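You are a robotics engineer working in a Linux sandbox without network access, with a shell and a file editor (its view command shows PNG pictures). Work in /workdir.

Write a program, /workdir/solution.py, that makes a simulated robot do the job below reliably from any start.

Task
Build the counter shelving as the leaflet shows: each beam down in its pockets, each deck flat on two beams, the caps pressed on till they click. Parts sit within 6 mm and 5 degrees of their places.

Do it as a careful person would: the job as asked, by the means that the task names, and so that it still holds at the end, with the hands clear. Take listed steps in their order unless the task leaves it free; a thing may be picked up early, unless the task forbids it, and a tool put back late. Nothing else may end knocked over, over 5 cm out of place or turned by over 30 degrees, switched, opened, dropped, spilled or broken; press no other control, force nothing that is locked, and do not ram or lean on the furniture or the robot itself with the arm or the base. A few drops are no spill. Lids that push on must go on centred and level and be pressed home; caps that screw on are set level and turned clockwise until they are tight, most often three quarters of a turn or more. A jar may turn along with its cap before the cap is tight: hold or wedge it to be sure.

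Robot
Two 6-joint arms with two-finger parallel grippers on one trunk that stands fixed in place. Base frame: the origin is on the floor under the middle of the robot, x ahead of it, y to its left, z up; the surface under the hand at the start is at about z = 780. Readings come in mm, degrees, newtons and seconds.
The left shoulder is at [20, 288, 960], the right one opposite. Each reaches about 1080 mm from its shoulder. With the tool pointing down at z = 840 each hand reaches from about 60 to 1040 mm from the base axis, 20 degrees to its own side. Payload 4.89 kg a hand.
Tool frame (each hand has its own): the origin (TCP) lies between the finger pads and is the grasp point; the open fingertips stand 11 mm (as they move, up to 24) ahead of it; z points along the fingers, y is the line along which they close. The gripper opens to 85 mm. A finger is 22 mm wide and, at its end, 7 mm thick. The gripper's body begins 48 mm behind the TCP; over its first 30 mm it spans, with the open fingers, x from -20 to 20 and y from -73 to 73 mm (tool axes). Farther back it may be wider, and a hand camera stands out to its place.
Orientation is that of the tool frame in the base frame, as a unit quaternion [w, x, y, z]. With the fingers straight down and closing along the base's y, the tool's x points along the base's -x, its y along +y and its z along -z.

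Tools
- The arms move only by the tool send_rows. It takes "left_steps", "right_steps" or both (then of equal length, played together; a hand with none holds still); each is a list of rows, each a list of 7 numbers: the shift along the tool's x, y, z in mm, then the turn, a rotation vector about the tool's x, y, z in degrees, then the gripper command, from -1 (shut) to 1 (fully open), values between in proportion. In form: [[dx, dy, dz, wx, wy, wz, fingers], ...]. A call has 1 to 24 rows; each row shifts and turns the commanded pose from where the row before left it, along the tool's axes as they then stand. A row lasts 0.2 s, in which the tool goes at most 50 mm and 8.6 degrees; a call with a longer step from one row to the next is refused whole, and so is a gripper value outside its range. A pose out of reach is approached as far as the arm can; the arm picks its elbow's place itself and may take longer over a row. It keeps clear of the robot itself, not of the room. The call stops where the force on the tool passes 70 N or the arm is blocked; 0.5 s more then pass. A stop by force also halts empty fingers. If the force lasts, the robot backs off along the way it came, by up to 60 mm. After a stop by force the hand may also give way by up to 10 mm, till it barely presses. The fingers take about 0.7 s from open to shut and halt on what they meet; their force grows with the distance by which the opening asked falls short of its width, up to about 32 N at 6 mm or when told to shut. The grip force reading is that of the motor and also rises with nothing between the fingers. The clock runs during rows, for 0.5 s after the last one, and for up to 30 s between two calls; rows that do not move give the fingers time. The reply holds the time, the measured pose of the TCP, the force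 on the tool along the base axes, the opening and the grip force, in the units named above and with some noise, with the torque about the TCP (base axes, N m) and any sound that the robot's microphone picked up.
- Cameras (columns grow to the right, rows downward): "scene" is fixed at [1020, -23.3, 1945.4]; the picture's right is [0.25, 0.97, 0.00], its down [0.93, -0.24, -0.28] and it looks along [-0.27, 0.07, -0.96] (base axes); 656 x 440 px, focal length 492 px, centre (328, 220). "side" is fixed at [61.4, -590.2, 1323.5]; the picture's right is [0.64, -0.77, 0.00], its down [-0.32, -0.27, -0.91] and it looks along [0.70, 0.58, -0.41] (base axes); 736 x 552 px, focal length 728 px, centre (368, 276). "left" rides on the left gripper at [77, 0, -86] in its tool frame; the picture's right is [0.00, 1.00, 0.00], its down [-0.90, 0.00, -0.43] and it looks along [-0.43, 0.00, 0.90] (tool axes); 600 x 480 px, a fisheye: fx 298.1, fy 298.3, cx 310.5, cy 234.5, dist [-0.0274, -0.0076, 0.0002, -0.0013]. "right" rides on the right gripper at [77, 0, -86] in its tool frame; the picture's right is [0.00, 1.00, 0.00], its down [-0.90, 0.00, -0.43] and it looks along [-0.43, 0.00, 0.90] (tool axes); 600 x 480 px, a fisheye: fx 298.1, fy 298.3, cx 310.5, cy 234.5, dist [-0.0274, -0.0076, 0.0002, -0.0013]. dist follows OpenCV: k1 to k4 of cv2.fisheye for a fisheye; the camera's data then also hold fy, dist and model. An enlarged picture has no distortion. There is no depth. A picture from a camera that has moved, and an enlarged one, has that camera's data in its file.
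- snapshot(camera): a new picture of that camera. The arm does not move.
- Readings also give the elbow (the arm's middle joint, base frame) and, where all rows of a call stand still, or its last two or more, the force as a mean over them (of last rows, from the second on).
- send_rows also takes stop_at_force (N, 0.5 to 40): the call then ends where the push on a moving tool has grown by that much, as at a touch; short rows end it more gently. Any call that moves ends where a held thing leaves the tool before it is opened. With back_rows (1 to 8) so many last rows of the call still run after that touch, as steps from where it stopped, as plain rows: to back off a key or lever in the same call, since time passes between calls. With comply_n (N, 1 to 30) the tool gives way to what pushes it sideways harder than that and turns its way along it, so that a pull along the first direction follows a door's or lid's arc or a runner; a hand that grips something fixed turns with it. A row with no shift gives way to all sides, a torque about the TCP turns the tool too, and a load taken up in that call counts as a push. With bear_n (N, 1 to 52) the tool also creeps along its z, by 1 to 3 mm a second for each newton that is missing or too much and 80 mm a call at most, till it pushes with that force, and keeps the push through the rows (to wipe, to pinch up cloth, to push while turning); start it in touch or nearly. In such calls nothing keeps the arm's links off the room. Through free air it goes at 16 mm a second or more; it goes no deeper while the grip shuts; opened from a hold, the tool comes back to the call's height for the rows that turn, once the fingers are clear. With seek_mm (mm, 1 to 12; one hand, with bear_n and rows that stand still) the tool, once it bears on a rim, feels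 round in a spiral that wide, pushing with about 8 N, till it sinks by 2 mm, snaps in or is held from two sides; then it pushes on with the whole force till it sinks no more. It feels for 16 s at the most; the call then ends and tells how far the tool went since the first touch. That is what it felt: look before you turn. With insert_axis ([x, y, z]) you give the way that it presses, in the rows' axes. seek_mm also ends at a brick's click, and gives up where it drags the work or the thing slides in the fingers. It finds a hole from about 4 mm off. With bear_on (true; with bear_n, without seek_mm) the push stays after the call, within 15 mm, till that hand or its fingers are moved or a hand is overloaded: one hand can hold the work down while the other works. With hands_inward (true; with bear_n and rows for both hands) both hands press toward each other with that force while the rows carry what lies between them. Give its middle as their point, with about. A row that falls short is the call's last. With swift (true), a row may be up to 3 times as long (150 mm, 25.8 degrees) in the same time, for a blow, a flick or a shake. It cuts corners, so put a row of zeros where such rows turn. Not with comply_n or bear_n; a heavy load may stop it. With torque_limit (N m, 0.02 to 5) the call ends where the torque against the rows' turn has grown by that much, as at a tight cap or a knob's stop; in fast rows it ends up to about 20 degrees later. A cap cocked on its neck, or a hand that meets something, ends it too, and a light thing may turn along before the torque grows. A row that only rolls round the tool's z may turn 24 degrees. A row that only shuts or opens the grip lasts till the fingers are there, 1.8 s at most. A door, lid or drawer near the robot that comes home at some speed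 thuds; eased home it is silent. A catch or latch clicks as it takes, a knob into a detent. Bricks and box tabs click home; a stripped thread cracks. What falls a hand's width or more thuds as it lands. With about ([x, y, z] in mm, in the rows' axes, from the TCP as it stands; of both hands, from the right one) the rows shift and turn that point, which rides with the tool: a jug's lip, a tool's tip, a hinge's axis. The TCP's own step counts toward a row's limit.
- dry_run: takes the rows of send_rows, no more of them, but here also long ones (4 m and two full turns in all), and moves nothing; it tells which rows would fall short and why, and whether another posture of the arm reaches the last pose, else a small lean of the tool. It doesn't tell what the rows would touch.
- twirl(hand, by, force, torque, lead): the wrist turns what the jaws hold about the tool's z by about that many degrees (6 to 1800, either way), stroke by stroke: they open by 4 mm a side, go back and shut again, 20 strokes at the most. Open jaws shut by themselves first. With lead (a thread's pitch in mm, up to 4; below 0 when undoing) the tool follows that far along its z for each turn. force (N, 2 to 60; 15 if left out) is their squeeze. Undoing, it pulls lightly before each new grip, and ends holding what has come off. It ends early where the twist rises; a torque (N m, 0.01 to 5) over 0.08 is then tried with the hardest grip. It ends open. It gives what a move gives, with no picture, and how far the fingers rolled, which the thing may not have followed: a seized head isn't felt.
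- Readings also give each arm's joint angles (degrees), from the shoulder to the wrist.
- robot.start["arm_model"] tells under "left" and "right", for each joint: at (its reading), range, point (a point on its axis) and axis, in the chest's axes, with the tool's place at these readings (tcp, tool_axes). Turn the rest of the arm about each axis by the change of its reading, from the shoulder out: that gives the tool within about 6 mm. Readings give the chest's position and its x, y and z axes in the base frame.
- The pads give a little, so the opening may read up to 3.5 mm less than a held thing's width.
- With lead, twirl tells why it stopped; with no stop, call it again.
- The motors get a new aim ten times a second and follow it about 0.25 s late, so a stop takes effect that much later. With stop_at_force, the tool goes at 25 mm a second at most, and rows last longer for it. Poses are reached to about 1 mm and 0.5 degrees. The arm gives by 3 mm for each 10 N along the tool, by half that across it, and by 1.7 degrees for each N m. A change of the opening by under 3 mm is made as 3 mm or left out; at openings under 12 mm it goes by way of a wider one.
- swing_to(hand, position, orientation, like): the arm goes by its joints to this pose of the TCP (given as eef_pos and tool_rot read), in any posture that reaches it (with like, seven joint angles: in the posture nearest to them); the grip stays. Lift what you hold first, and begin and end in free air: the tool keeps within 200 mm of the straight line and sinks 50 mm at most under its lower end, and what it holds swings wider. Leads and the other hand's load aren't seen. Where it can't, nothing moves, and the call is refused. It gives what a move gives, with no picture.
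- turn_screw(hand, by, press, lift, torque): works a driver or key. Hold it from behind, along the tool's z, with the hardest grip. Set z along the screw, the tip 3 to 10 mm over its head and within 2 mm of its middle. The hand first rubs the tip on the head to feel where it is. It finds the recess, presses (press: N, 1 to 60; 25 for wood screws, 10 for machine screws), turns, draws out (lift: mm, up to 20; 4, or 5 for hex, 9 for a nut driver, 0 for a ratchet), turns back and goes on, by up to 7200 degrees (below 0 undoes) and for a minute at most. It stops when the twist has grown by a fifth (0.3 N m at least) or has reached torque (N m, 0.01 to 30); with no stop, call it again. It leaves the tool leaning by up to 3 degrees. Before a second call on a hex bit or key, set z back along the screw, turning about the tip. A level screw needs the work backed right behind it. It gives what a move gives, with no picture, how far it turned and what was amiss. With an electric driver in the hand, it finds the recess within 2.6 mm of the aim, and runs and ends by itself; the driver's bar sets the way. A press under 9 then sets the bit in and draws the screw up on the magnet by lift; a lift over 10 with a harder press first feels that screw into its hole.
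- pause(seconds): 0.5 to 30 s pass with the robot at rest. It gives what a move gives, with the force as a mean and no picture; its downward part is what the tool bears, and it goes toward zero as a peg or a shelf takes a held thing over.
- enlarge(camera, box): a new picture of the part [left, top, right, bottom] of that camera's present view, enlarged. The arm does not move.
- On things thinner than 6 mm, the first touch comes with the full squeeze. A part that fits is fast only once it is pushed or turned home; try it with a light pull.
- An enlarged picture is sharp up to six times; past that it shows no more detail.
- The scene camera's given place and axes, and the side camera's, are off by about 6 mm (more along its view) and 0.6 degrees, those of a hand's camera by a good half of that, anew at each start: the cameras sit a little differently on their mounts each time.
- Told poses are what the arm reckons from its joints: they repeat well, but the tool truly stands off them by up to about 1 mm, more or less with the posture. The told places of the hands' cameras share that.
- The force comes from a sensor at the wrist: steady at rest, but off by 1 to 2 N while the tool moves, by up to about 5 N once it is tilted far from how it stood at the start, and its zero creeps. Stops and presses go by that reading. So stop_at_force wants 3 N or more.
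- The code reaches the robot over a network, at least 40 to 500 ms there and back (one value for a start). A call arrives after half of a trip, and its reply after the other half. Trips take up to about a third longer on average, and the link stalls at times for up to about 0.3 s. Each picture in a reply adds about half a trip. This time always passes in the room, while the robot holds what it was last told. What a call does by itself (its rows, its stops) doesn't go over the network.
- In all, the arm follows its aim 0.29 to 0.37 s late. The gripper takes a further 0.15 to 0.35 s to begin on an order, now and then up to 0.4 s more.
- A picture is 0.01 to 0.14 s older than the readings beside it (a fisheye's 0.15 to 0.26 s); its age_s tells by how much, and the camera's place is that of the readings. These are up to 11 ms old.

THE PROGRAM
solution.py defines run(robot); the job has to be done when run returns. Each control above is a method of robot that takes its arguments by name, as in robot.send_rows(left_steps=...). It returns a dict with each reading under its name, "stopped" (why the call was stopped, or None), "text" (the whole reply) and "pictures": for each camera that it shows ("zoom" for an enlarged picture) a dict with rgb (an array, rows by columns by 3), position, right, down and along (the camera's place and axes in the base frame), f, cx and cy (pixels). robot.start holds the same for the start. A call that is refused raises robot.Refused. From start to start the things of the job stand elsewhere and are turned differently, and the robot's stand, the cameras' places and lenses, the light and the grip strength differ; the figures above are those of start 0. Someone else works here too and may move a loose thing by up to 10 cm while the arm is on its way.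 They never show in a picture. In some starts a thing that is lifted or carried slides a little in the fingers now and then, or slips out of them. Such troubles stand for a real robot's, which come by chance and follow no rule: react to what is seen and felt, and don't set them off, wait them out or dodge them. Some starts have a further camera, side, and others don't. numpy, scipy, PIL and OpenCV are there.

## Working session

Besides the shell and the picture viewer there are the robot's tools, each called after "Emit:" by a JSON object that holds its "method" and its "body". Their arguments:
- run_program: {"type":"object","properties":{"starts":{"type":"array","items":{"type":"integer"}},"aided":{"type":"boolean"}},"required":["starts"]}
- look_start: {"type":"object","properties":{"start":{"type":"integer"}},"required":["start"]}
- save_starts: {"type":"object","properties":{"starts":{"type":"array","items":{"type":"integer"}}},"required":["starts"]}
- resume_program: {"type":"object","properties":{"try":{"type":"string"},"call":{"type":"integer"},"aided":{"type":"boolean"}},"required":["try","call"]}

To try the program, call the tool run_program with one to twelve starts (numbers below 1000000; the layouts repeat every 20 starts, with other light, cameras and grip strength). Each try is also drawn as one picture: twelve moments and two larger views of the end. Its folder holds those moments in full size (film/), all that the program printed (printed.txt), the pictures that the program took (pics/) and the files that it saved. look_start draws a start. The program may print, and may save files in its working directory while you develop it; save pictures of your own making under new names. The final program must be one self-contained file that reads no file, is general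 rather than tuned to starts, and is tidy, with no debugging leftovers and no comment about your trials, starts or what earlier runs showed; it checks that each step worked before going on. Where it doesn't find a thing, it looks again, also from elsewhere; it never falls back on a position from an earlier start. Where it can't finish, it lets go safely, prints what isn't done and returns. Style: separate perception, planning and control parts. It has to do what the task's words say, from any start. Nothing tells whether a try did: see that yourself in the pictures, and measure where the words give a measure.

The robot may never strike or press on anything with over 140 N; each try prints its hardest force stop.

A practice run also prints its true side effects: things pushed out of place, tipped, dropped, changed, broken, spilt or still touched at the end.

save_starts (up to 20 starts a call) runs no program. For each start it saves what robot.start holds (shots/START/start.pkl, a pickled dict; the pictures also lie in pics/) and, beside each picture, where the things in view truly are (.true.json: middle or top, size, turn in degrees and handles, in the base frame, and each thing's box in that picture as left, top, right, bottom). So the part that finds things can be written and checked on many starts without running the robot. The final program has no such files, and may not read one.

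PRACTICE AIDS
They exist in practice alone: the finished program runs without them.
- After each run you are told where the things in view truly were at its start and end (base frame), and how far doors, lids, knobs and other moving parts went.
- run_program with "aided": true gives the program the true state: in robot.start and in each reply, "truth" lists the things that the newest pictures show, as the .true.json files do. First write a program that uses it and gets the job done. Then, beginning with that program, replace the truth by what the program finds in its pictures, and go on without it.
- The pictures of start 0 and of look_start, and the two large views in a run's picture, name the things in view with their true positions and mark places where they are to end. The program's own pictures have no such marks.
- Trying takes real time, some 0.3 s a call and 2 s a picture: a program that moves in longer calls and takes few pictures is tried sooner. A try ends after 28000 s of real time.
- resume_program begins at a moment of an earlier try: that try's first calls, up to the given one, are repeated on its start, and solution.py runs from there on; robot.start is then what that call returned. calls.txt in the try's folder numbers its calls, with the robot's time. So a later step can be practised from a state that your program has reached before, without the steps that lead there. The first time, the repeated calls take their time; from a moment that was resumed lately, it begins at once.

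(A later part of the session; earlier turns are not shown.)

Emit:
{"method": "run_program", "body": {"starts": [300,301,302,303,304,305]}}

```text
start 300: the program ran to its end; ended at 1791 s after 822 calls; force stops 0; side effects: none; picture: runs/061_start300/film.png
truly, at the start (base frame, mm): shelving post middle [956.0, -130.0, 794.0], turned -108.0 degrees; shelving post middle [980.0, 4.0, 789.0], turned -117.0 degrees; shelving post middle [726.0, -234.0, 821.0], turned 72.0 degrees; shelving post middle [866.0, -161.0, 825.0], turned 68.0 degrees; shelving beam middle [781.0, -230.0, 799.0], turned -90.0 degrees; shelving beam middle [747.0, -230.0, 799.0], turned -90.0 degrees; shelving beam middle [854.0, -363.0, 791.0], turned 0.0 degrees; shelving beam middle [681.0, -230.0, 799.0], turned -90.0 degrees; shelving beam middle [648.0, -230.0, 799.0], turned -90.0 degrees; shelving beam middle [615.0, -230.0, 799.0], turned -90.0 degrees; shelving deck middle [649.0, 425.0, 806.0], turned -90.0 degrees; shelving deck middle [765.0, 425.0, 806.0], turned -90.0 degrees; shelving deck middle [953.0, 410.0, 803.0], turned -142.0 degrees; post cap middle [660.0, 281.0, 797.0], turned 12.0 degrees; post cap middle [700.0, 282.0, 797.0], turned -90.0 degrees; post cap middle [635.0, -82.0, 797.0], turned -90.0 degrees
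truly, at the end (base frame, mm): shelving post middle [619.0, 210.0, 921.0], turned 89.0 degrees; shelving post middle [617.0, -9.0, 921.0], turned 89.0 degrees; shelving post middle [699.0, 209.0, 921.0], turned -91.0 degrees; shelving post middle [697.0, -10.0, 921.0], turned -90.0 degrees; shelving beam middle [618.0, 101.0, 869.0], turned 90.0 degrees; shelving beam middle [698.0, 100.0, 944.0], turned -90.0 degrees; shelving beam middle [698.0, 100.0, 869.0], turned -90.0 degrees; shelving beam middle [618.0, 102.0, 944.0], turned -90.0 degrees; shelving beam middle [697.0, 100.0, 1019.0], turned 89.0 degrees; shelving beam middle [618.0, 101.0, 1019.0], turned -90.0 degrees; shelving deck middle [659.0, 100.0, 1042.0], turned -91.0 degrees; shelving deck middle [658.0, 100.0, 967.0], turned -91.0 degrees; shelving deck middle [659.0, 100.0, 892.0], turned -90.0 degrees; post cap middle [699.0, 209.0, 1043.0], turned 89.0 degrees; post cap middle [618.0, -8.0, 1043.0], turned -91.0 degrees; post cap middle [696.0, -10.0, 1043.0], turned -91.0 degrees
The shelving is built.

start 301: the program ran to its end; ended at 1773 s after 845 calls; force stops 0; side effects: none; picture: runs/061_start301/film.png
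truly, at the start (base frame, mm): shelving post middle [766.0, -180.0, 816.0], turned 43.0 degrees; shelving post middle [1010.0, -114.0, 787.0], turned -175.0 degrees; shelving post middle [964.0, -235.0, 790.0], turned 173.0 degrees; shelving post middle [856.0, -545.0, 802.0], turned 77.0 degrees; shelving beam middle [780.0, -280.0, 799.0], turned -90.0 degrees; shelving beam middle [747.0, -280.0, 799.0], turned -90.0 degrees; shelving beam middle [714.0, -280.0, 799.0], turned -90.0 degrees; shelving beam middle [681.0, -280.0, 799.0], turned -90.0 degrees; shelving beam middle [648.0, -280.0, 799.0], turned -90.0 degrees; shelving beam middle [598.0, -319.0, 799.0], turned -81.0 degrees; shelving deck middle [623.0, 366.0, 806.0], turned 88.0 degrees; shelving deck middle [761.0, 376.0, 806.0], turned -90.0 degrees; shelving deck middle [889.0, 386.0, 806.0], turned -114.0 degrees; post cap middle [583.0, 212.0, 793.0], turned 6.0 degrees; post cap middle [687.0, 253.0, 797.0], turned -152.0 degrees; post cap middle [634.0, -132.0, 797.0], turned -90.0 degrees
truly, at the end (base frame, mm): shelving post middle [694.0, 162.0, 921.0], turned -89.0 degrees; shelving post middle [620.0, -60.0, 921.0], turned 92.0 degrees; shelving post middle [701.0, -57.0, 921.0], turned 92.0 degrees; shelving post middle [614.0, 160.0, 921.0], turned -88.0 degrees; shelving beam middle [617.0, 49.0, 869.0], turned 92.0 degrees; shelving beam middle [697.0, 54.0, 869.0], turned -88.0 degrees; shelving beam middle [697.0, 53.0, 944.0], turned -88.0 degrees; shelving beam middle [617.0, 49.0, 944.0], turned -88.0 degrees; shelving beam middle [697.0, 53.0, 1019.0], turned -88.0 degrees; shelving beam middle [617.0, 49.0, 1019.0], turned -88.0 degrees; shelving deck middle [657.0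, 50.0, 1042.0], turned 92.0 degrees; shelving deck middle [658.0, 51.0, 892.0], turned -88.0 degrees; shelving deck middle [656.0, 51.0, 967.0], turned -88.0 degrees; post cap middle [620.0, -60.0, 1043.0], turned 92.0 degrees; post cap middle [694.0, 162.0, 1043.0], turned -88.0 degrees; post cap middle [701.0, -57.0, 1043.0], turned -89.0 degrees
The shelving is built.

start 302: the program ran to its end; ended at 1855 s after 829 calls; force stops 0; side effects: none; picture: runs/061_start302/film.png
truly, at the start (base frame, mm): shelving post middle [834.0, -299.0, 823.0], turned -97.0 degrees; shelving post middle [976.0, -246.0, 793.0], turned -78.0 degrees; shelving post middle [836.0, -358.0, 913.0], turned -38.0 degrees; shelving post middle [1002.0, -65.0, 787.0], turned 17.0 degrees; shelving beam middle [776.0, -280.0, 801.0], turned -90.0 degrees; shelving beam middle [747.0, -280.0, 799.0], turned -90.0 degrees; shelving beam middle [714.0, -280.0, 799.0], turned -90.0 degrees; shelving beam middle [681.0, -280.0, 799.0], turned -90.0 degrees; shelving beam middle [648.0, -280.0, 799.0], turned -90.0 degrees; shelving beam middle [615.0, -280.0, 799.0], turned -90.0 degrees; shelving deck middle [647.0, 375.0, 806.0], turned -90.0 degrees; shelving deck middle [761.0, 376.0, 806.0], turned -90.0 degrees; shelving deck middle [933.0, 428.0, 803.0], turned 128.0 degrees; post cap middle [608.0, 227.0, 797.0], turned -82.0 degrees; post cap middle [578.0, 275.0, 789.0], turned -76.0 degrees; post cap middle [634.0, -132.0, 797.0], turned -90.0 degrees
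truly, at the end (base frame, mm): shelving post middle [699.0, 160.0, 921.0], turned 90.0 degrees; shelving post middle [699.0, -60.0, 921.0], turned 90.0 degrees; shelving post middle [619.0, 159.0, 921.0], turned -90.0 degrees; shelving post middle [619.0, -60.0, 921.0], turned 90.0 degrees; shelving beam middle [619.0, 51.0, 1019.0], turned -90.0 degrees; shelving beam middle [699.0, 51.0, 1019.0], turned -90.0 degrees; shelving beam middle [699.0, 51.0, 869.0], turned 90.0 degrees; shelving beam middle [699.0, 50.0, 944.0], turned -90.0 degrees; shelving beam middle [619.0, 49.0, 869.0], turned 90.0 degrees; shelving beam middle [619.0, 49.0, 944.0], turned -90.0 degrees; shelving deck middle [659.0, 51.0, 967.0], turned -90.0 degrees; shelving deck middle [660.0, 50.0, 1042.0], turned -90.0 degrees; shelving deck middle [659.0, 50.0, 892.0], turned 90.0 degrees; post cap middle [619.0, 159.0, 1043.0], turned -90.0 degrees; post cap middle [619.0, -60.0, 1043.0], turned -90.0 degrees; post cap middle [699.0, 160.0, 1043.0], turned -90.0 degrees
The shelving is built.

start 303: the program ran to its end; ended at 2089 s after 830 calls; force stops 0; side effects: none; picture: runs/061_start303/film.png
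truly, at the start (base frame, mm): shelving post middle [1002.0, -123.0, 787.0], turned 17.0 degrees; shelving post middle [959.0, -196.0, 790.0], turned -177.0 degrees; shelving post middle [900.0, -267.0, 825.0], turned 96.0 degrees; shelving post middle [895.0, -333.0, 913.0], turned 173.0 degrees; shelving beam middle [781.0, -230.0, 799.0], turned -90.0 degrees; shelving beam middle [747.0, -230.0, 799.0], turned -90.0 degrees; shelving beam middle [715.0, -230.0, 799.0], turned -90.0 degrees; shelving beam middle [682.0, -230.0, 799.0], turned -90.0 degrees; shelving beam middle [578.0, -218.0, 791.0], turned -86.0 degrees; shelving beam middle [616.0, -230.0, 799.0], turned -90.0 degrees; shelving deck middle [638.0, 521.0, 803.0], turned -96.0 degrees; shelving deck middle [762.0, 426.0, 806.0], turned -90.0 degrees; shelving deck middle [962.0, 453.0, 803.0], turned -169.0 degrees; post cap middle [586.0, 374.0, 794.0], turned -1.0 degrees; post cap middle [605.0, 291.0, 797.0], turned -7.0 degrees; post cap middle [635.0, -82.0, 797.0], turned -90.0 degrees
truly, at the end (base frame, mm): shelving post middle [615.0, -11.0, 921.0], turned 91.0 degrees; shelving post middle [613.0, 209.0, 921.0], turned 91.0 degrees; shelving post middle [695.0, -10.0, 921.0], turned -90.0 degrees; shelving post middle [693.0, 209.0, 921.0], turned -89.0 degrees; shelving beam middle [694.0, 101.0, 869.0], turned -89.0 degrees; shelving beam middle [614.0, 99.0, 869.0], turned 91.0 degrees; shelving beam middle [694.0, 101.0, 944.0], turned -89.0 degrees; shelving beam middle [614.0, 100.0, 944.0], turned -89.0 degrees; shelving beam middle [694.0, 99.0, 1019.0], turned -89.0 degrees; shelving beam middle [614.0, 99.0, 1019.0], turned -90.0 degrees; shelving deck middle [654.0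, 101.0, 967.0], turned -90.0 degrees; shelving deck middle [655.0, 99.0, 892.0], turned -90.0 degrees; shelving deck middle [653.0, 101.0, 1042.0], turned -90.0 degrees; post cap middle [615.0, -11.0, 1043.0], turned 90.0 degrees; post cap middle [613.0, 209.0, 1043.0], turned 91.0 degrees; post cap middle [695.0, -10.0, 1043.0], turned -90.0 degrees
The shelving is built.

start 304: the program ran to its end; ended at 2084 s after 976 calls; force stops 0; side effects: none; picture: runs/061_start304/film.png
truly, at the start (base frame, mm): shelving post middle [828.0, -321.0, 825.0], turned -87.0 degrees; shelving post middle [981.0, -42.0, 789.0], turned 79.0 degrees; shelving post middle [963.0, -177.0, 789.0], turned 13.0 degrees; shelving post middle [744.0, -166.0, 818.0], turned -121.0 degrees; shelving beam middle [780.0, -280.0, 799.0], turned -90.0 degrees; shelving beam middle [747.0, -280.0, 799.0], turned -90.0 degrees; shelving beam middle [714.0, -280.0, 799.0], turned -90.0 degrees; shelving beam middle [681.0, -280.0, 799.0], turned -90.0 degrees; shelving beam middle [648.0, -280.0, 799.0], turned -90.0 degrees; shelving beam middle [615.0, -280.0, 799.0], turned -90.0 degrees; shelving deck middle [649.0, 375.0, 806.0], turned -90.0 degrees; shelving deck middle [765.0, 375.0, 806.0], turned -90.0 degrees; shelving deck middle [928.0, 444.0, 803.0], turned -23.0 degrees; post cap middle [651.0, 246.0, 797.0], turned 146.0 degrees; post cap middle [700.0, 232.0, 797.0], turned -90.0 degrees; post cap middle [633.0, -132.0, 797.0], turned -88.0 degrees
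truly, at the end (base frame, mm): shelving post middle [696.0, -61.0, 921.0], turned 89.0 degrees; shelving post middle [616.0, -60.0, 921.0], turned 90.0 degrees; shelving post middle [619.0, 160.0, 921.0], turned 89.0 degrees; shelving post middle [699.0, 159.0, 921.0], turned 89.0 degrees; shelving beam middle [698.0, 50.0, 1019.0], turned 90.0 degrees; shelving beam middle [698.0, 51.0, 869.0], turned 89.0 degrees; shelving beam middle [618.0, 51.0, 869.0], turned -91.0 degrees; shelving beam middle [618.0, 51.0, 944.0], turned -91.0 degrees; shelving beam middle [697.0, 49.0, 944.0], turned -91.0 degrees; shelving beam middle [618.0, 51.0, 1019.0], turned -91.0 degrees; shelving deck middle [658.0, 50.0, 1042.0], turned -90.0 degrees; shelving deck middle [658.0, 50.0, 967.0], turned -91.0 degrees; shelving deck middle [659.0, 49.0, 892.0], turned -91.0 degrees; post cap middle [699.0, 159.0, 1043.0], turned 89.0 degrees; post cap middle [696.0, -60.0, 1043.0], turned -91.0 degrees; post cap middle [619.0, 159.0, 1043.0], turned -90.0 degrees
The shelving is built.

start 305: the program ran to its end; ended at 1052 s after 438 calls; force stops 0; side effects: none; picture: runs/061_start305/film.png
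truly, at the start (base frame, mm): shelving post middle [855.0, -207.0, 913.0], turned -53.0 degrees; shelving post middle [972.0, -381.0, 787.0], turned 8.0 degrees; shelving post middle [864.0, -398.0, 798.0], turned -2.0 degrees; shelving post middle [978.0, -168.0, 789.0], turned 28.0 degrees; shelving beam middle [780.0, -280.0, 799.0], turned -90.0 degrees; shelving beam middle [747.0, -280.0, 799.0], turned -90.0 degrees; shelving beam middle [714.0, -280.0, 799.0], turned -90.0 degrees; shelving beam middle [681.0, -280.0, 799.0], turned -90.0 degrees; shelving beam middle [648.0, -280.0, 799.0], turned -90.0 degrees; shelving beam middle [615.0, -280.0, 799.0], turned -90.0 degrees; shelving deck middle [626.0, 381.0, 806.0], turned -78.0 degrees; shelving deck middle [765.0, 375.0, 806.0], turned -90.0 degrees; shelving deck middle [958.0, 401.0, 803.0], turned -7.0 degrees; post cap middle [606.0, 224.0, 797.0], turned -3.0 degrees; post cap middle [700.0, 232.0, 797.0], turned -90.0 degrees; post cap middle [635.0, -132.0, 797.0], turned -90.0 degrees
truly, at the end (base frame, mm): shelving post middle [697.0, -67.0, 921.0], turned 88.0 degrees; shelving post middle [702.0, 153.0, 921.0], turned 89.0 degrees; shelving post middle [864.0, -436.0, 793.0], turned 0.0 degrees; shelving post middle [622.0, 155.0, 921.0], turned 88.0 degrees; shelving beam middle [777.0, -286.0, 799.0], turned -91.0 degrees; shelving beam middle [744.0, -286.0, 799.0], turned -91.0 degrees; shelving beam middle [711.0, -286.0, 799.0], turned -91.0 degrees; shelving beam middle [678.0, -285.0, 799.0], turned -91.0 degrees; shelving beam middle [645.0, -285.0, 799.0], turned -91.0 degrees; shelving beam middle [612.0, -285.0, 799.0], turned -91.0 degrees; shelving deck middle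 [629.0, 376.0, 806.0], turned -78.0 degrees; shelving deck middle [768.0, 369.0, 806.0], turned -91.0 degrees; shelving deck middle [960.0, 398.0, 803.0], turned -5.0 degrees; post cap middle [608.0, 219.0, 797.0], turned -3.0 degrees; post cap middle [702.0, 226.0, 797.0], turned -91.0 degrees; post cap middle [633.0, -137.0, 797.0], turned -91.0 degrees
Not done: front right post, rear beam of level 1, front beam of level 1, deck of level 1, rear beam of level 2, front beam of level 2, deck of level 2, rear beam of level 3, front beam of level 3, deck of level 3, rear left cap, rear right cap, front left cap, front right cap
```

```bash
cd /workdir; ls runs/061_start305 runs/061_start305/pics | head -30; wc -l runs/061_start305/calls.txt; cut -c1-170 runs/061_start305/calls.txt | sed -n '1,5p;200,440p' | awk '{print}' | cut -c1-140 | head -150
```

```text
runs/061_start305:
calls.txt
film
film.png
pics
printed.txt
solution.py

runs/061_start305/pics:
000_left.json
000_left.png
000_right.json
000_right.png
000_scene.json
000_scene.png
000_side.json
000_side.png
006_zoom.json
006_zoom.png
009_zoom.json
009_zoom.png
011_zoom.json
011_zoom.png
014_zoom.json
014_zoom.png
016_zoom.json
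016_zoom.png
019_zoom.json
019_zoom.png
021_zoom.json
438 runs/061_start305/calls.txt
1 1.2 s send_rows
2 2.2 s send_rows
3 5.5 s send_rows
4 8.7 s send_rows
5 8.9 s enlarge
200 521.8 s send_rows
201 526.0 s send_rows
202 530.2 s send_rows
203 534.4 s send_rows
204 538.6 s send_rows
205 542.8 s send_rows
206 547.0 s send_rows
207 551.3 s send_rows
208 555.5 s send_rows
209 559.7 s send_rows
210 563.9 s send_rows
211 568.1 s send_rows
212 572.3 s send_rows
213 576.6 s send_rows
214 580.8 s send_rows
215 585.0 s send_rows
216 589.2 s send_rows
217 593.4 s send_rows
218 597.6 s send_rows
219 601.8 s send_rows
220 606.0 s send_rows
221 610.3 s send_rows
222 614.5 s send_rows
223 618.7 s send_rows
224 620.1 s send_rows
225 624.3 s send_rows
226 628.5 s send_rows
227 632.7 s send_rows
228 637.0 s send_rows
229 641.2 s send_rows
230 642.6 s send_rows
231 644.8 s send_rows
232 646.6 s send_rows
233 649.0 s send_rows
234 651.2 s send_rows
235 655.7 s send_rows
236 658.7 s send_rows
237 663.8 s send_rows
238 663.9 s enlarge
239 667.2 s send_rows
240 667.4 s enlarge
241 670.3 s send_rows
242 670.4 s enlarge
243 673.9 s send_rows
244 674.0 s enlarge
245 676.3 s send_rows
246 676.5 s enlarge
247 680.2 s send_rows
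248 680.3 s enlarge
249 683.4 s send_rows
250 683.5 s enlarge
251 686.6 s send_rows
252 686.8 s enlarge
253 690.3 s send_rows
254 693.9 s send_rows
255 694.0 s enlarge
256 697.3 s send_rows
257 697.5 s enlarge
258 700.4 s send_rows
259 700.5 s enlarge
260 704.0 s send_rows
261 704.2 s enlarge
262 706.7 s send_rows
263 706.8 s enlarge
264 710.5 s send_rows
265 710.6 s enlarge
266 713.7 s send_rows
267 713.9 s enlarge
268 721.3 s send_rows
269 725.9 s send_rows
270 726.1 s enlarge
271 730.0 s send_rows
272 730.1 s enlarge
273 732.7 s send_rows
274 736.1 s send_rows
275 736.3 s enlarge
276 738.2 s send_rows
277 740.6 s send_rows
278 742.4 s send_rows
279 746.0 s send_rows
280 746.1 s enlarge
281 752.5 s send_rows
282 756.3 s send_rows
283 761.0 s send_rows
284 761.1 s enlarge
285 761.3 s enlarge
286 762.9 s send_rows
287 765.5 s send_rows
288 765.7 s enlarge
289 765.9 s enlarge
290 766.1 s enlarge
291 767.8 s send_rows
292 769.9 s send_rows
293 770.0 s enlarge
294 770.2 s enlarge
295 771.9 s send_rows
296 772.0 s enlarge
297 772.2 s enlarge
298 775.9 s send_rows
299 777.3 s send_rows
300 778.7 s send_rows
301 781.1 s send_rows
302 781.2 s enlarge
303 781.4 s enlarge
304 787.7 s send_rows
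305 793.5 s send_rows
306 797.1 s send_rows
307 797.3 s enlarge
308 801.1 s send_rows
309 801.2 s enlarge
310 810.0 s send_rows
311 812.8 s send_rows
312 812.9 s enlarge
313 816.2 s send_rows
314 816.4 s enlarge
315 819.3 s send_rows
316 819.4 s enlarge
317 822.9 s send_rows
318 823.0 s enlarge
319 825.4 s send_rows
320 825.5 s enlarge
321 829.2 s send_rows
322 829.3 s enlarge
323 832.4 s send_rows
324 832.6 s enlarge
325 835.7 s send_rows
326 835.8 s enlarge
327 839.3 s send_rows
328 843.0 s send_rows
329 843.1 s enlarge
330 846.4 s send_rows
331 846.5 s enlarge
332 849.5 s send_rows
333 849.6 s enlarge
334 853.1 s send_rows
335 853.2 s enlarge
336 855.7 s send_rows
337 855.9 s enlarge
338 859.6 s send_rows
339 859.7 s enlarge
340 862.8 s send_rows
341 862.9 s enlarge
342 870.0 s send_rows
343 874.2 s send_rows
344 874.4 s enlarge
```

View /workdir/runs/061_start305/film.png

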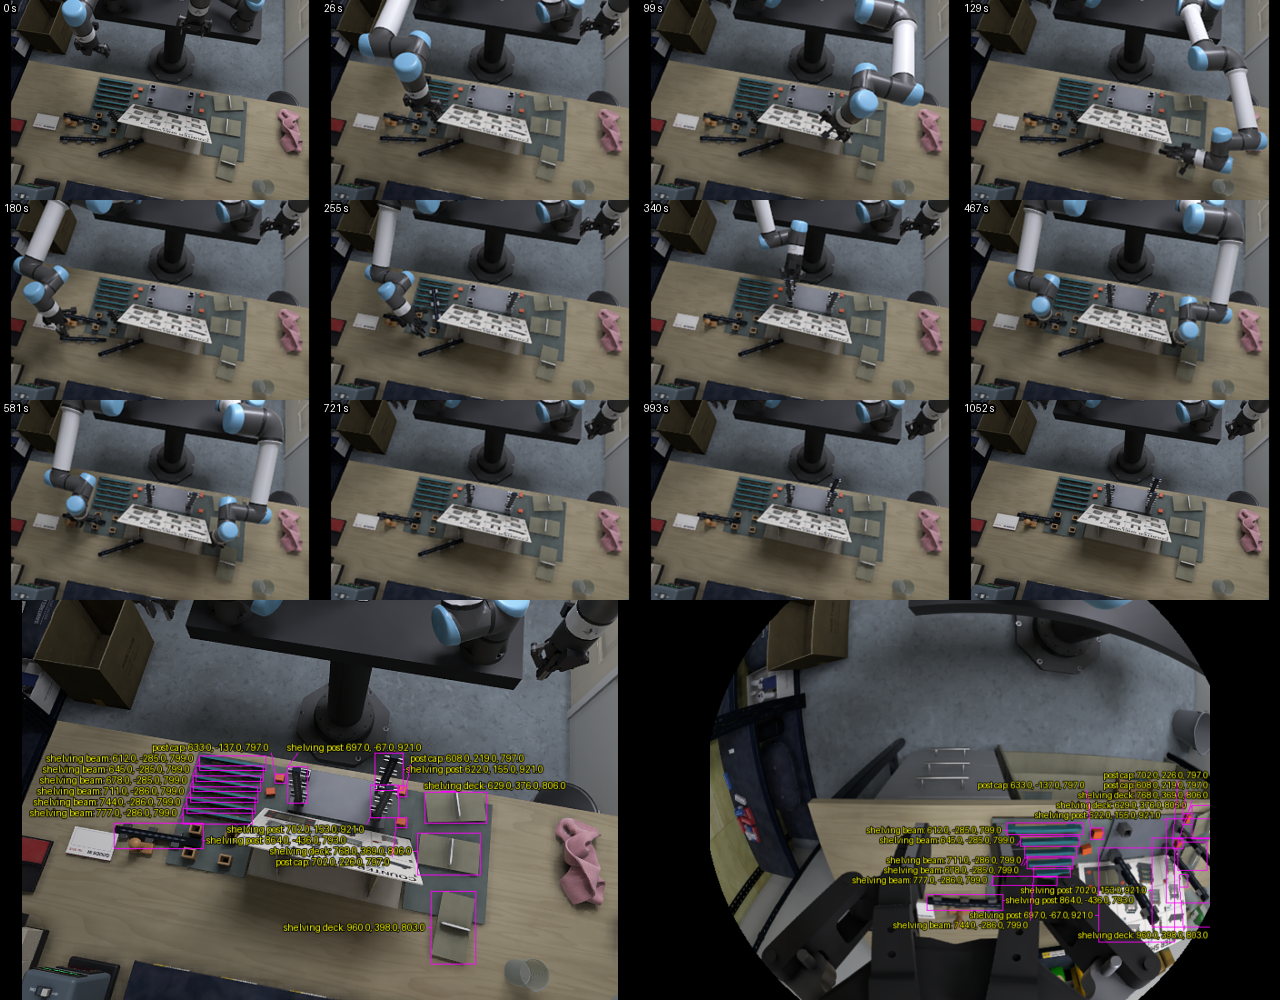

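```bash
cd /workdir; grep -nE "pull|MOVE|CHECKPOINT|TROUBLE|inspect|fixtures|wider|found" runs/056_start225/log.txt | grep -v "  pull" | cut -c1-190 | sed -n 1,40p; grep "  pull" runs/056_start225/log.txt | tail -3 | cut -c1-160; sed -n '345,438p' runs/061_start305/calls.txt | awk '{printf "%s:%s:%s ", $1,$2,substr($4,1,1)}'; ls runs/061_start305/pics/*zoom.png | awk -F/ '{printf "%s ", substr($4,1,3)}'
```

```text
1:c36 p16 t63 found post 4
2:c36 p16 t63 found beam 6
3:c36 p16 t63 found deck 3
4:c36 p16 t63 found cap 4
5:c36 p16 t63 CHECKPOINT built 0 real 137 cpu 29 MB 654
6:c42 p18 t106 inspect post [854.8 -206.7 912.4] [0.43 0.41 0.12 -0.12 0.14] [[0.77 0.30] [0.81 0.35] [34.3 132.8] [74.0 3.89] [74.5 0.32]]
7:c42 p18 t106   wider 0.14 [855.0 -207.1 987.0]
8:c42 p18 t106 MOVE Pick post [854.8 -207.2 911.8 0.08 0.04 126.8] right 6.51 [-0.00 15.5 -2.66 98.9 98.9 -44.0]
28:c66 p27 t152 CHECKPOINT built 1 real 236 cpu 35 MB 654
29:c73 p29 t174 inspect post [970.7 -380.6 786.5] [0.83 0.81 0.80 0.42 0.36] [[0.55 0.23] [0.58 0.39] [0.58 0.36] [75.5 0.15] [75.1 0.14]]
30:c73 p29 t174 MOVE Pick post [970.7 -380.5 785.9 89.9 6.70 5.56] right 27.4 [-0.00 21.4 -34.3 58.1 58.1 -75.7]
53:c99 p38 t226 CHECKPOINT built 2 real 338 cpu 39 MB 654
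54:c106 p40 t251 inspect post [864.9 -396.6 796.4] [0.73 0.73 0.71 0.28 0.29] [[0.57 1.70] [0.60 2.72] [0.60 177.3] [75.9 15.5] [76.1 3.21]]
55:c106 p40 t251 MOVE Pick post [865.0 -396.8 795.9 90.8 0.74 -0.91] right 52.6 [-0.00 19.4 -10.0 69.3 69.3 -69.3]
131:c194 p41 t523 CHECKPOINT built 2 real 1139 cpu 42 MB 654
132:c228 p56 t588 fixtures [0.05 -5.15 -0.20 0.00 0.00 -0.47] [-0.01 -4.81 -0.21 0.00 0.01 -0.55]
133:c228 p56 t588 CHECKPOINT built 2 real 1211 cpu 46 MB 654
134:c233 p58 t627 inspect post [864.3 -439.9 792.1] [0.52 0.76 0.74 0.34 0.51] [[0.70 0.22] [3.82 0.43] [3.81 179.3] [79.3 0.77] [71.8 0.39]]
135:c233 p58 t627 MOVE Drag post [864.4 -436.1 792.8 92.9 0.13 0.07] right 90.5 [748.8 -502.5 792.8 89.2 -30.5 -29.0] True [852.6 -532.1 819.6]
150:c259 p61 t688 inspect post [748.8 -502.5 792.8] [0.36 0.66 0.65 -0.03 0.20 0.35] [[1.58 2.71] [5.18 2.41] [5.18 2.39] [166.8 35.6] [78.9 2.61] [72.1 2.07]]
151:c259 p61 t688 CHECKPOINT built 2 real 1373 cpu 83 MB 654
152:c259 p61 t688 MOVE Pick post [748.1 -498.0 790.3 89.0 -28.2 -27.7] right 6.15 [-0.00 16.6 -6.79 90.7 90.7 -52.4]
177:c282 p69 t732 CHECKPOINT built 3 real 1427 cpu 85 MB 654
178:c289 p71 t761 inspect post [978.5 -167.7 787.2] [0.85 0.84 0.82 0.43 0.40] [[1.54 0.59] [1.44 0.66] [1.59 179.1] [74.9 0.44] [75.4 0.42]]
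179:c289 p71 t761 MOVE Drag post [977.5 -168.7 787.7 -30.2 112.6 -111.6] right 90.5 [936.0 -203.2 787.7 3.63 -128.2 126.1] False [1052.7 -249.9 809.5]
181:c304 p74 t809 inspect post [939.5 -200.3 787.7] [0.05 -0.01 -0.03 -0.03 -0.12 -0.12] [[0.88 1.37] [5.00 3.56] [2.64 45.0] [52.5 164.3] [73.8 7.47] [78.1 11.1]]
182:c304 p74 t809   wider 0.66 [978.4 -185.0 785.5]
183:c304 p74 t809 CHECKPOINT built 3 real 1534 cpu 113 MB 654
184:c304 p74 t809 MOVE Drag post [978.4 -185.0 785.5 -23.1 -123.2 125.2] right 90.4 [978.4 -305.0 785.5 -23.1 -123.2 125.2] True [968.1 -191.3 817.3]
195:c327 p77 t861 inspect post [978.4 -305.0 785.5] [0.74 0.79 0.79 -0.03 0.37 0.39] [[0.82 2.95] [0.39 8.84] [0.42 170.7] [80.0 136.3] [74.8 8.88] [75.5 9.13]]
196:c327 p77 t861 CHECKPOINT built 3 real 1591 cpu 118 MB 654
197:c327 p77 t861 MOVE Pick post [978.3 -305.3 785.2 89.5 -10.8 -11.8] right 7.80 [0.00 21.6 2.21 90.7 90.7 -52.4]
226:c351 p86 t905 CHECKPOINT built 4 real 1648 cpu 120 MB 654
227:c356 p88 t941 inspect beam [710.3 -284.5 799.6] [0.78 0.76 0.75] [[1.43 0.87] [1.43 0.87] [1.43 0.87]]
228:c356 p88 t941 MOVE Pick beam [709.1 -284.6 799.0 2.35 2.11 89.5] right 16.0 [6.90 0.00 25.3 179.0 0.00 18.8]
276:c395 p103 t1013 CHECKPOINT built 5 real 1787 cpu 145 MB 654
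277:c401 p105 t1039 inspect beam [643.8 -283.6 799.8] [0.78 0.77 0.75] [[1.34 0.86] [1.35 0.87] [1.34 0.87]]
278:c401 p105 t1039 MOVE Pick beam [643.5 -283.9 798.5 1.66 1.57 89.5] right 16.9 [6.90 0.00 25.3 179.0 0.00 18.8]
326:c440 p120 t1108 CHECKPOINT built 6 real 1915 cpu 161 MB 654
327:c446 p122 t1130 inspect deck [767.1 370.0 794.0] [0.79 0.77 0.76] [[0.83 0.27] [0.85 0.28] [0.85 0.28]]
c188 p41 t505   pull -8.11 45.5 [-5.20 46.7 1.60] [-2.10 -16.1 47.5] [879.5 303.8 811.8]
c189 p41 t509   pull -8.61 44.8 [-2.30 46.0 1.10] [-2.00 -16.2 47.5] [879.5 303.9 812.1]
c190 p41 t514   pull -29.6 -0.92 [-2.50 0.30 2.30] [-2.20 -14.2 48.7] [879.5 304.0 812.1]
345:877.7:s 346:877.8:e 347:880.7:s 348:880.9:e 349:884.4:s 350:884.5:e 351:886.8:s 352:886.9:e 353:890.6:s 354:890.8:e 355:893.9:s 356:894.0:e 357:897.1:s 358:897.2:e 359:900.7:s 360:904.6:s 361:904.7:e 362:908.0:s 363:908.2:e 364:911.1:s 365:911.2:e 366:914.7:s 367:914.8:e 368:917.3:s 369:917.5:e 370:921.2:s 371:921.3:e 372:924.4:s 373:924.6:e 374:931.8:s 375:936.0:s 376:936.2:e 377:939.5:s 378:939.6:e 379:942.5:s 380:942.7:e 381:946.2:s 382:946.3:e 383:948.6:s 384:948.7:e 385:952.4:s 386:952.6:e 387:955.7:s 388:955.8:e 389:958.9:s 390:959.0:e 391:962.5:s 392:966.2:s 393:966.3:e 394:969.6:s 395:969.8:e 396:972.7:s 397:972.8:e 398:976.3:s 399:976.4:e 400:978.9:s 401:979.1:e 402:982.8:s 403:982.9:e 404:986.0:s 405:986.1:e 406:993.4:s 407:997.6:s 408:997.8:e 409:1001.1:s 410:1001.2:e 411:1004.3:s 412:1004.5:e 413:1008.0:s 414:1008.1:e 415:1010.4:s 416:1010.5:e 417:1014.2:s 418:1014.4:e 419:1017.5:s 420:1017.6:e 421:1020.7:s 422:1020.8:e 423:1024.3:s 424:1028.0:s 425:1028.1:e 426:1031.4:s 427:1031.5:e 428:1034.5:s 429:1034.6:e 430:1038.1:s 431:1038.2:e 432:1040.7:s 433:1040.9:e 434:1044.6:s 435:1044.7:e 436:1047.8:s 437:1047.9:e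 438:1052.4:s 006 009 011 014 016 019 021 024 028 030 033 035 038 040 043 045 049 055 061 066 069 071 074 076 079 081 085 092 097 098 101 102 103 109 110 115 118 121 123 125 127 130 132 134 138 143 149 150 152 153 156 157 158 164 165 171 173 177 278 280 282 284 286 288 291 293 296 298 300 302 304 306 308 312 314 317 322 327 328 331 332 333 336 337 339 340 345 346 350 353 356 358 360 362 364 366 368 370 373 376 378 380 382 384 386 389 391 393 395 397 399 402 404 407 409 411 413 415 417 419 422 424 427 429 431 433 435 437 440 442 444 446 448 450 452 456 458 460 462 464 466 468 470 473 475 477 479 481 483 486 
```

```bash
cd /workdir; sed -n 1,125p src/h_plans.py; grep -n "class Clutter" -A62 src/f_find.py
```

```text
# ---------------------------------------------------------------- planning: the scene and the places of the parts

TABLE = Shape("table", [block((BENCH_EDGE, 900), (-1300, 1300), (-400, -MAT_THICKNESS))])
TRUNK = Shape("trunk", [block((-200, 150), (-600, 600), (0, 830))])
ACROSS = rot(Z, 90)
LONGEST_LEVER = 70.0
COUNTS = {POST: 4, BEAM: 6, DECK: 3, CAP: 4}


def on_its_side(part):
    return part.shape is BEAM and abs(part.T[2, 2]) < 0.7


class Scene:
    """What is known of the bench: the fixtures, the loose parts and the parts already built in."""

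    def __init__(self, tray, stand, base):
        self.tray, self.stand, self.base = tray, stand, base
        self.table = Thing(TABLE, pose((*tray.at[:2], TABLE_Z + MAT_THICKNESS), tray.T[:3, :3]))
        self.loose, self.built, self.clutter = [], {}, None
        self.failures, self.jams, self.unmoved, self.unclicked, self.drag_goals = [], [], [], [], {}
        self.stand_place, self.possible_stands = stand and stand.at, []

    def things(self, *without):
        every = [self.tray, self.stand, self.base, *self.loose, *self.built.values()]
        return [thing for thing in every if thing and not any(thing is other for other in without)]

    def solids(self, *without):
        return Solids([self.table, Thing(TRUNK, np.eye(4)), *self.things(*without), *self.possible_stands], self.clutter)

    def gussets(self):
        return Solids([Thing(GUSSETS, self.stand.T)] if self.stand else [])

    def open_slots(self, *shapes):
        """The empty slots of the leaflet's first unfinished step, or of the first that takes one of these shapes."""
        steps = ([slot for slot in step if slot not in self.built and slot.shape in (shapes or COUNTS)] for step in leaflet())
        return next(filter(None, steps), [])

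    def sits_in(self, part, slot):
        return part.shape is slot.shape and math.dist(part.at, self.seat(slot)[:3, 3]) < 25

    def spare_front_beam(self):
        """A beam that lies on its side only goes in at the front. If no other is left for the rear, the front one is given up for it."""
        slot, *others = self.open_slots()
        beams = [part for part in self.loose if part.shape is BEAM]
        if slot.shape is BEAM and slot.i > 0 and not others and beams and all(map(on_its_side, beams)):
            self.loose.append(self.built.pop(Slot(BEAM, -1, 0, slot.level)))
            return self.loose[-1:]
        return []

    def failure_cost(self, T):
        """Grows with each time that the hand has failed near this pose."""
        return sum(25 for distance, angle in (gap(T, F) for F in self.failures) if distance < 18 and angle < 22)

    def jam_cost(self, place, way):
        """Grows with each time that a part near this place wouldn't be pushed this way."""
        return sum(30 for jam, pushed in self.jams if math.dist(jam, place) < 20 and angle_between(pushed, way) < 25)

    def inland(self, points):
        """How far the foremost of some points lies behind the bench's front edge."""
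        return apply(inv(self.table.T), points)[..., 0].min() - BENCH_EDGE

    def on_mat(self, points):
        return Solids.distances(Thing(MATS, self.tray.T).planes(), points * (1, 1, 0) + (TABLE_Z + 4) * Z).min(1) <= 0

    def level_under(self, points):
        """Height of the mat or the table under points, or None if they aren't all well within one of them."""
        around = padded(points, 6)
        on_mat = self.on_mat(around)
        if self.inland(around) < 20 or on_mat.any() != on_mat.all():
            return None
        return TABLE_Z + MAT_THICKNESS * on_mat.all()

    def floats(self, part, *without):
        """Whether nothing that is known would bear a part in this pose."""
        return self.solids(*without).clearance(part.spheres() - (0, 0, 4, 0), 1) > -0.5

    def shelving(self):
        return [self.base, *self.built.values()]

    def move_tray(self, T):
        change = T @ inv(self.tray.T)
        for thing in [self.tray, *(part for part in self.loose if self.level_under(part.at) != TABLE_Z)]:
            thing.T = change @ thing.T

    def move_shelving(self, T):
        change = T @ inv(self.base.T)
        for thing in self.shelving():
            thing.T = change @ thing.T

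    def posts_of(self, slot):
        """The standing posts that carry what goes into a slot, by their own slots."""
        return {other: post for other, post in self.built.items() if other.shape is POST and slot.shape is not POST
                and slot.i in (0, other.i) and slot.j in (0, other.j)}

    def seat(self, slot):
        """The pose of a slot, with the lean that its posts have."""
        local, posts = slot.local, self.posts_of(slot)
        if posts:
            up = (slot.local[2, 3] - POST_LENGTH / 2) * Z
            leans = np.array([apply(inv(self.base.T) @ post.T, up) - apply(other.local, up) for other, post in posts.items()])
            skew = 0.0 if slot.j else -np.mean(leans[:, 0] * [other.j for other in posts]) / SOCKET_Y
            local = pose(local[:3, 3] + leans.mean(0), rot(Z, math.degrees(skew)) @ local[:3, :3])
        return self.base.T @ local


class Slot:
    """The place of one part in the shelving. i tells front (-1) or rear (1), j right (-1) or left (1)."""

    def __init__(self, shape, i=0, j=0, level=0):
        self.shape, self.i, self.j, self.level = shape, i, j, level
        floor = POCKET_FLOOR + level * LEVEL_PITCH
        height = {POST: POST_LENGTH / 2, BEAM: floor + BEAM_HEIGHT / 2, DECK: floor + BEAM_HEIGHT,
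                  CAP: POST_LENGTH + CAP_ROOF - CAP_HEIGHT / 2}[shape]
        self.local = pose((i * SOCKET_X, j * SOCKET_Y, height), ACROSS)

    def __eq__(self, other):
        return str(self) == str(other)

    def __hash__(self):
        return hash(str(self))

    def __str__(self):
361:class Clutter:
362-    """Everything else on the bench, as the space that no view shows to be empty."""
363-
364-    STEP, LOW, HIGH = 8.0, np.array([480.0, -900.0, TABLE_Z + 8]), np.array([1400.0, 900.0, TABLE_Z + 360])
365-
366-    def __init__(self, views, known, tray):
367-        cells = grid_of(self.LOW, self.HIGH, [self.STEP] * 3).astype(np.float32)
368-        empty, full = np.zeros((2, *cells.shape[:3]), np.int8)
369-        for view in views:
370-            uv, depth = view.project(cells)
371-            inside = view.contains(uv) & (depth > 40)
372-            column, row = uv[inside].round().astype(int).T
373-            pixels = grid_of((0, 0), view.size - 1, (1, 1)).transpose(1, 0, 2)
374-            ground = apply(inv(tray.T), view.on_level(pixels.reshape(-1, 2), TABLE_Z))[:, 0].reshape(pixels.shape[:2])
375-            limit = view.depths(known)
376-            bare = (cv2.blur(colour_map(view, "table"), (5, 5)) > 0.6) | (ground < BENCH_EDGE + 10) | (limit < 1e4)
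377-            limit[cv2.dilate(view.covered(view.blockers), np.ones((13, 13), np.uint8)) > 0] = 0
378-            seen = depth[inside] < limit[row, column]
379-            empty[inside] += seen & bare[row, column]
380-            full[inside] += seen & ~bare[row, column]
381-            view.layers.clear()
382-        local = apply(inv(tray.T), cells)
383-        beyond = (cells[..., 0] > FARTHEST) | (np.abs(local[..., 1]) > 700) & (local[..., 0] > BENCH_EDGE)
384-        taken = np.where(empty + full > 0, full > 2 * empty, beyond) & ((local[..., 0] > 280) | (np.abs(local[..., 1]) > 445))
385-        taken &= np.cumsum(empty > 1 + full, axis=2) < 2
386-        self.taken = ndimage.binary_opening(taken, np.ones((2, 2, 2))) & (local[..., 0] > BENCH_EDGE)
387-        self.leave_out(known)
388-
389-    def leave_out(self, things):
390-        """Clears what these things account for: the space in the stand, and the low patches that parts and their shadows leave."""
391-        index = np.argwhere(self.taken[:int((FARTHEST - self.LOW[0]) / self.STEP)])
392-        cells = self.LOW + index * self.STEP
393-        for stand in (thing for thing in things if thing.shape is STAND):
394-            planes = spatial.ConvexHull(np.vstack([stand.corners(), stand.corners() * (1, 1, 0)])).equations
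395-            self.taken[tuple(index[(cells @ planes[:, :3].T + planes[:, 3]).max(1) < self.STEP].T)] = False
396-        parts, labels = Solids([thing for thing in things if thing.shape.kind in COLOURS]), ndimage.label(self.taken)[0]
397-        for label, patch in enumerate(ndimage.find_objects(labels), 1):
398-            cells = self.LOW + (np.argwhere(labels[patch] == label) + [axis.start for axis in patch]) * self.STEP
399-            low, cells = cells[:, 2].max() < TABLE_Z + 45, cells[::1 + len(cells) // 100]
400-            if low and np.mean(parts.gaps(np.c_[cells, np.zeros(len(cells))]) < 25) > 0.5:
401-                self.taken[labels == label] = False
402-        self.distance = (ndimage.distance_transform_edt(~self.taken) * self.STEP - self.STEP / 2).astype(np.float32)
403-
404-    def gaps(self, spheres):
405-        index = (spheres[:, :3] - self.LOW) / self.STEP
406-        cell = np.clip(index.round().astype(int), 0, np.array(self.distance.shape) - 1)
407-        outside = np.linalg.norm(index - cell, axis=1) * self.STEP
408-        return np.hypot(self.distance[tuple(cell.T)], np.maximum(outside - self.STEP, 0)) - spheres[:, 3]
409-
410-    def clearance(self, spheres):
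411-        return float(self.gaps(spheres).min())
```

```bash
cd /workdir; sed -n 255,458p src/h_plans.py
```

```text
class Placing:
    """A way to put a held part down: the part's poses along the route, and the slot if it has one."""

    def __init__(self, poses, cost, slot=None):
        self.poses, self.cost, self.slot = poses, cost, slot


def comfort_cost(q, kinematics):
    """Grows as a posture nears a joint's end, the stretched elbow or the wrist's dead point."""
    margin = np.minimum(q - kinematics.LOW, kinematics.HIGH - q)
    margin[4] = min(margin[4], q[4] - 14)
    return float(np.maximum(12 - margin, 0).sum())


def room_cost(room):
    return 1.5 * max(7 - room, 0) + 4 * max(2.5 - room, 0) if room > 0.5 else math.inf


# The ways in which a part may be laid down, and its height then. A beam that is held upside down is let fall on its side.
RESTING = {POST: [(rot(X, s * 90), 7.0) for s in (1, -1)] + [(rot(Y, s * 90), 22.0) for s in (1, -1)],
           BEAM: [(np.eye(3), 11.0)] + [(rot(X, s * roll), height) for roll, height in ((90, 4.0), (148, 11.5)) for s in (1, -1)],
           DECK: [(np.eye(3), DECK_CLEAT)],
           CAP: [(np.eye(3), 9.0)] + [(rot(axis, s * 90), height) for axis, height in ((X, 10.0), (Y, 13.0)) for s in (1, -1)]}


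class Planner:
    """Chooses grasps and routes for one part among the other things of the scene."""

    def __init__(self, scene, part, arms):
        self.scene, self.part, self.arms = scene, part, arms
        self.slots = [slot for slot in scene.open_slots(part.shape) if not any(scene.sits_in(other, slot) for other in scene.loose if other is not part)]
        self.solids, self.fixed = scene.solids(part), scene.solids(part, *scene.loose)
        self.near = Solids([t for t in scene.things(part) if t is not scene.tray] + [Thing(FITTINGS, scene.tray.T)], scene.clutter)
        self.floor = Solids([scene.table, Thing(MATS, scene.tray.T)])
        self.insertions = {}

    def supposing(self, T):
        """The same planner, were the part to lie at another pose."""
        other = copy.copy(self)
        other.part = Thing(self.part.shape, T)
        return other

    def space(self, arm, opening, load=None):
        return Space(arm.kinematics, self.solids, arm.parked_other, opening, load)

    def hand(self, opening):
        return hand_spheres(round(opening))

    def hand_room(self, T, opening):
        """The hand's clearance, where a finger's width over the table is as good as plenty."""
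        hand = moved(T, self.hand(opening))
        low = self.floor.clearance(hand, 10)
        return min(self.near.clearance(hand, 10), 10 if low > 1 else low - 1)

    def reachable(self, grasps):
        """Yields a pick for each grasp that an arm can reach and shut."""
        for grasp in grasps:
            T = self.part.T @ grasp.T
            if T[2, 2] > 0.1 or T[2, 3] - 100 * T[2, 2] < TABLE_Z + 40 or not grasp.firm(self.part):
                continue
            postures = [(arm, arm.kinematics.posture(T)) for arm in self.arms]
            postures = [(arm, q) for arm, q in postures if q is not None]
            shut = self.hand_room(T, grasp.width) if postures else -1
            if shut > 0.5:
                cost, opening = min((room_cost(min(shut, self.hand_room(T, grasp.opening - less))) + 1.5 * less, grasp.opening - less)
                                    for less in (0, 8))
                cost += grasp.cost + 8 * max(0.6 + T[2, 2], 0) + self.scene.failure_cost(T)
                yield from (Pick(arm, self.part, grasp, opening, cost + comfort_cost(q, arm.kinematics)) for arm, q in postures if cost < 1e3)

    def picks(self, grasps):
        return sorted(self.reachable(grasps), key=lambda pick: pick.cost)

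    def complete(self, pick):
        """Finds the way to the grasp and the way out with the part. Tells whether there are such."""
        if pick.lifts is None:
            space, T = self.space(pick.arm, pick.opening), pick.T
            within = np.eye(3) - np.outer(T[:3, 1], T[:3, 1])
            ways = [unit(within @ side - T[:3, 2]) for side in (0 * Z, Z, 0.6 * T[:3, 0], -0.6 * T[:3, 0])]
            backs = (far * way for far in (70, 35) for way in ways)
            pick.back = next((back for back in backs if self.passable(space, [T, shifted(T, back)], pick.opening, 0.5)), None)
            pick.lifts = [] if pick.back is None else self.way_out(pick, self.solids)
            if pick.back is not None and not pick.lifts:
                pick.lifts, pick.cost = self.way_out(pick, self.fixed), pick.cost + 40
        return bool(pick.lifts)

    def passable(self, space, poses, opening, need):
        """Whether the arm can follow straight lines through tool poses with that much room for the hand."""
        for A, B in zip(poses, poses[1:]):
            postures = space.line(A, B, 12.0)
            if postures is None or min(space.arm_room(q) for q in postures[::3] + postures[-1:]) < 3:
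                return False
            if any(self.hand_room(blend(A, B, t), opening) < need for t in np.linspace(0, 1, len(postures))):
                return False
        return True

    def way_out(self, pick, obstacles):
        """Tool poses that bring the part from where it lies, past the obstacles, into free air."""
        T, grasp = pick.T, pick.grasp
        load = Thing(self.part.shape, grasp.held)
        space, body = self.space(pick.arm, grasp.width, load), moved(T, load.spheres())
        need, clutter = min(obstacles.gaps(body).min(), 0) - 1.0, self.scene.clutter
        berth = np.minimum(clutter.gaps(self.part.spheres()), 12) - 4
        if need < -9:
            return []

        @functools.lru_cache(None)
        def clear(a, b, wary):
            shifts = np.linspace((*a, 0), (*b, 0), 2 + int(math.dist(a, b) / 8))[:0:-1]
            return all((not wary or (clutter.gaps(body + shift) > berth).all()) and obstacles.gaps(body + shift, 5).min() > need for shift in shifts)

        home = unit((pick.arm.shoulder - T[:3, 3]) * (1, 1, 0))
        along = (T @ grasp.held)[:3, :3] @ LENGTHS.get(self.part.shape, X)
        along = along * np.sign(along @ (T[:3, 3] - (T @ grasp.held)[:3, 3] - 100 * T[:3, 2]))
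        routes = [[60 * Z], [15 * Z, 60 * Z + 25 * home], [10 * Z, 50 * Z + 60 * home]]
        if self.part.shape is not POST and self.scene.inland(self.part.at) < 60:
            # What lies near the bench's edge is taken last and lifted away from it, lest it fall off.
            routes, pick.cost = [[12 * Z, 60 * Z + 70 * X], *routes], pick.cost + 8
        for slot in (slot for slot in self.slots if self.scene.sits_in(self.part, slot)):
            routes = [[self.scene.base.T[:3, :3] @ shift for shift in route[-2::-1]] for route in slot.routes()] + routes
        for far in (30, 70, 120, 180, 250):
            for way in (along, home, -Y, Y, unit(home - Y), unit(home + Y)):
                routes += [[up * Z, up * Z + far * way, 60 * Z + far * way + 20 * home] for up in (4, 18, 45)]
        # The clutter's bounds reach well above it, so as a last resort the part goes straight up through them.
        for route, wary in [*((route, True) for route in routes), ([70 * Z], False), ([110 * Z], False)]:
            poses, corners = [shifted(T, shift) for shift in route], [(0, 0, 0), *map(tuple, route)]
            if all(clear(a, b, wary) for a, b in zip(corners, corners[1:])) and space.load_room(poses[-1], 10) > 8 \
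                    and self.passable(space, [T, *poses], grasp.width, 0.3):
                pick.cost += 0.04 * np.linalg.norm(route[-1]) + 20 * (not wary)
                return poses
        return []

    def placing(self, arm, grasp, poses, cost, slot=None, leeway=0.0):
        """The placing through these poses of the part, if hand and arm have room for it, less a leeway; else None."""
        tools, opening = [P @ inv(grasp.held) for P in poses], grasp.width + 12
        space = self.space(arm, opening)
        q = space.posture(tools[-1])
        room = -1 if q is None else self.hand_room(tools[-1], opening) + leeway
        if room < 1 or not self.passable(space, tools, grasp.width, (2.0 if slot else 0.5) - leeway):
            return None
        if not self.passable(space, [tools[-1], tools[-1] @ pose(-30 * Z)], opening, 1 - leeway):
            return None
        return Placing(poses, cost + room_cost(room) + comfort_cost(q, arm.kinematics) + self.scene.failure_cost(tools[-1]), slot)

    def insertion(self, arm, grasp):
        """The best way to build the part in with this grasp, or None."""
        if (arm, grasp) not in self.insertions:
            found = []
            for rank, slot in enumerate(self.slots):
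                seat = self.scene.seat(slot)
                for symmetry, route in itertools.product(slot.shape.symmetries, slot.routes()):
                    poses = [shifted(seat, self.scene.base.T[:3, :3] @ shift) @ symmetry for shift in route]
                    found.append(self.placing(arm, grasp, poses, (20 if slot.shape is BEAM else 7) * rank + sight_cost(slot.shape, grasp), slot))
            self.insertions[arm, grasp] = min(filter(None, found), key=lambda placing: placing.cost, default=None)
        return self.insertions[arm, grasp]

    def direct(self, grasps, limit=np.inf):
        """The best pick whose grasp also builds the part in, with the cost of both, or None."""
        best = None
        for pick in self.picks(grasps):
            if pick.cost + sight_cost(self.part.shape, pick.grasp) < limit:
                placing = self.insertion(pick.arm, pick.grasp)
                if placing and pick.cost + placing.cost < limit and self.complete(pick) and pick.cost + placing.cost < limit:
                    best, limit = pick, pick.cost + placing.cost
        return best and (limit, best)

    def free_places(self):
        """The poses in which the part can rest elsewhere: first those with much room around, the nearest first."""
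        shape, shelving, found = self.part.shape, Solids(self.scene.shelving()), []
        middle = self.scene.tray.at[1]
        for spot in sheet((560, 940), (middle - 700, middle + 700), 45):
            if self.near.clearance(np.array([[*spot[:2], TABLE_Z + 16, 6.0]])) < 8:
                continue
            for (R, height), yaw in itertools.product(RESTING[shape], range(0, 360, 30)):
                T = pose(spot + height * Z, rot(Z, yaw) @ R)
                level = self.scene.level_under(apply(T, shape.solids[0]))
                if level:
                    body = moved(shifted(T, level * Z), shape.spheres[::3])
                    room = min(self.near.clearance(body, 26), shelving.clearance(body, 78) / 3)
                    if room > 9:
                        found.append((np.linalg.norm((spot - self.part.at)[:2]) - 25 * room + 15 * height, shifted(T, level * Z)))
        return [T for _, T in sorted(found, key=lambda place: place[0])]

    def put_downs(self, arm, grasp, drop=0.0):
        """Yields ways to lay the part down with this grasp."""
        placings = (self.placing(arm, grasp, [shifted(T, 45 * Z), shifted(T, drop * Z)], 0.0) for T in self.free_places)
        return (placing for placing in placings if placing and placing.cost < 15)

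    def staging(self, arm, grasp):
        """The put-down after which the part is best taken again to be built in, or None."""
        best, lowest = None, np.inf
        for count, placing in enumerate(itertools.islice(self.put_downs(arm, grasp), 0, 200, 5)):
            plan = self.supposing(placing.poses[-1]).direct(grasps_of(self.part.shape), min(lowest, 70))
            cost = plan[0] if plan else 100 - 20 * placing.poses[-1][2, 2]
            if cost < lowest:
                best, lowest = placing, cost
            if lowest < 25 + 2 * count:
                break
        return best or next(self.put_downs(arm, grasp, 6.0), None)

    def removal(self, grasps):
        """The best pick after which the part can be laid down elsewhere, with its cost, or None."""
        picks = (pick for pick in self.picks(grasps)[:50] if any(self.put_downs(pick.arm, pick.grasp)) and self.complete(pick))
        return min(((pick.cost, pick) for pick in itertools.islice(picks, 5)), key=lambda option: option[0], default=None)
```

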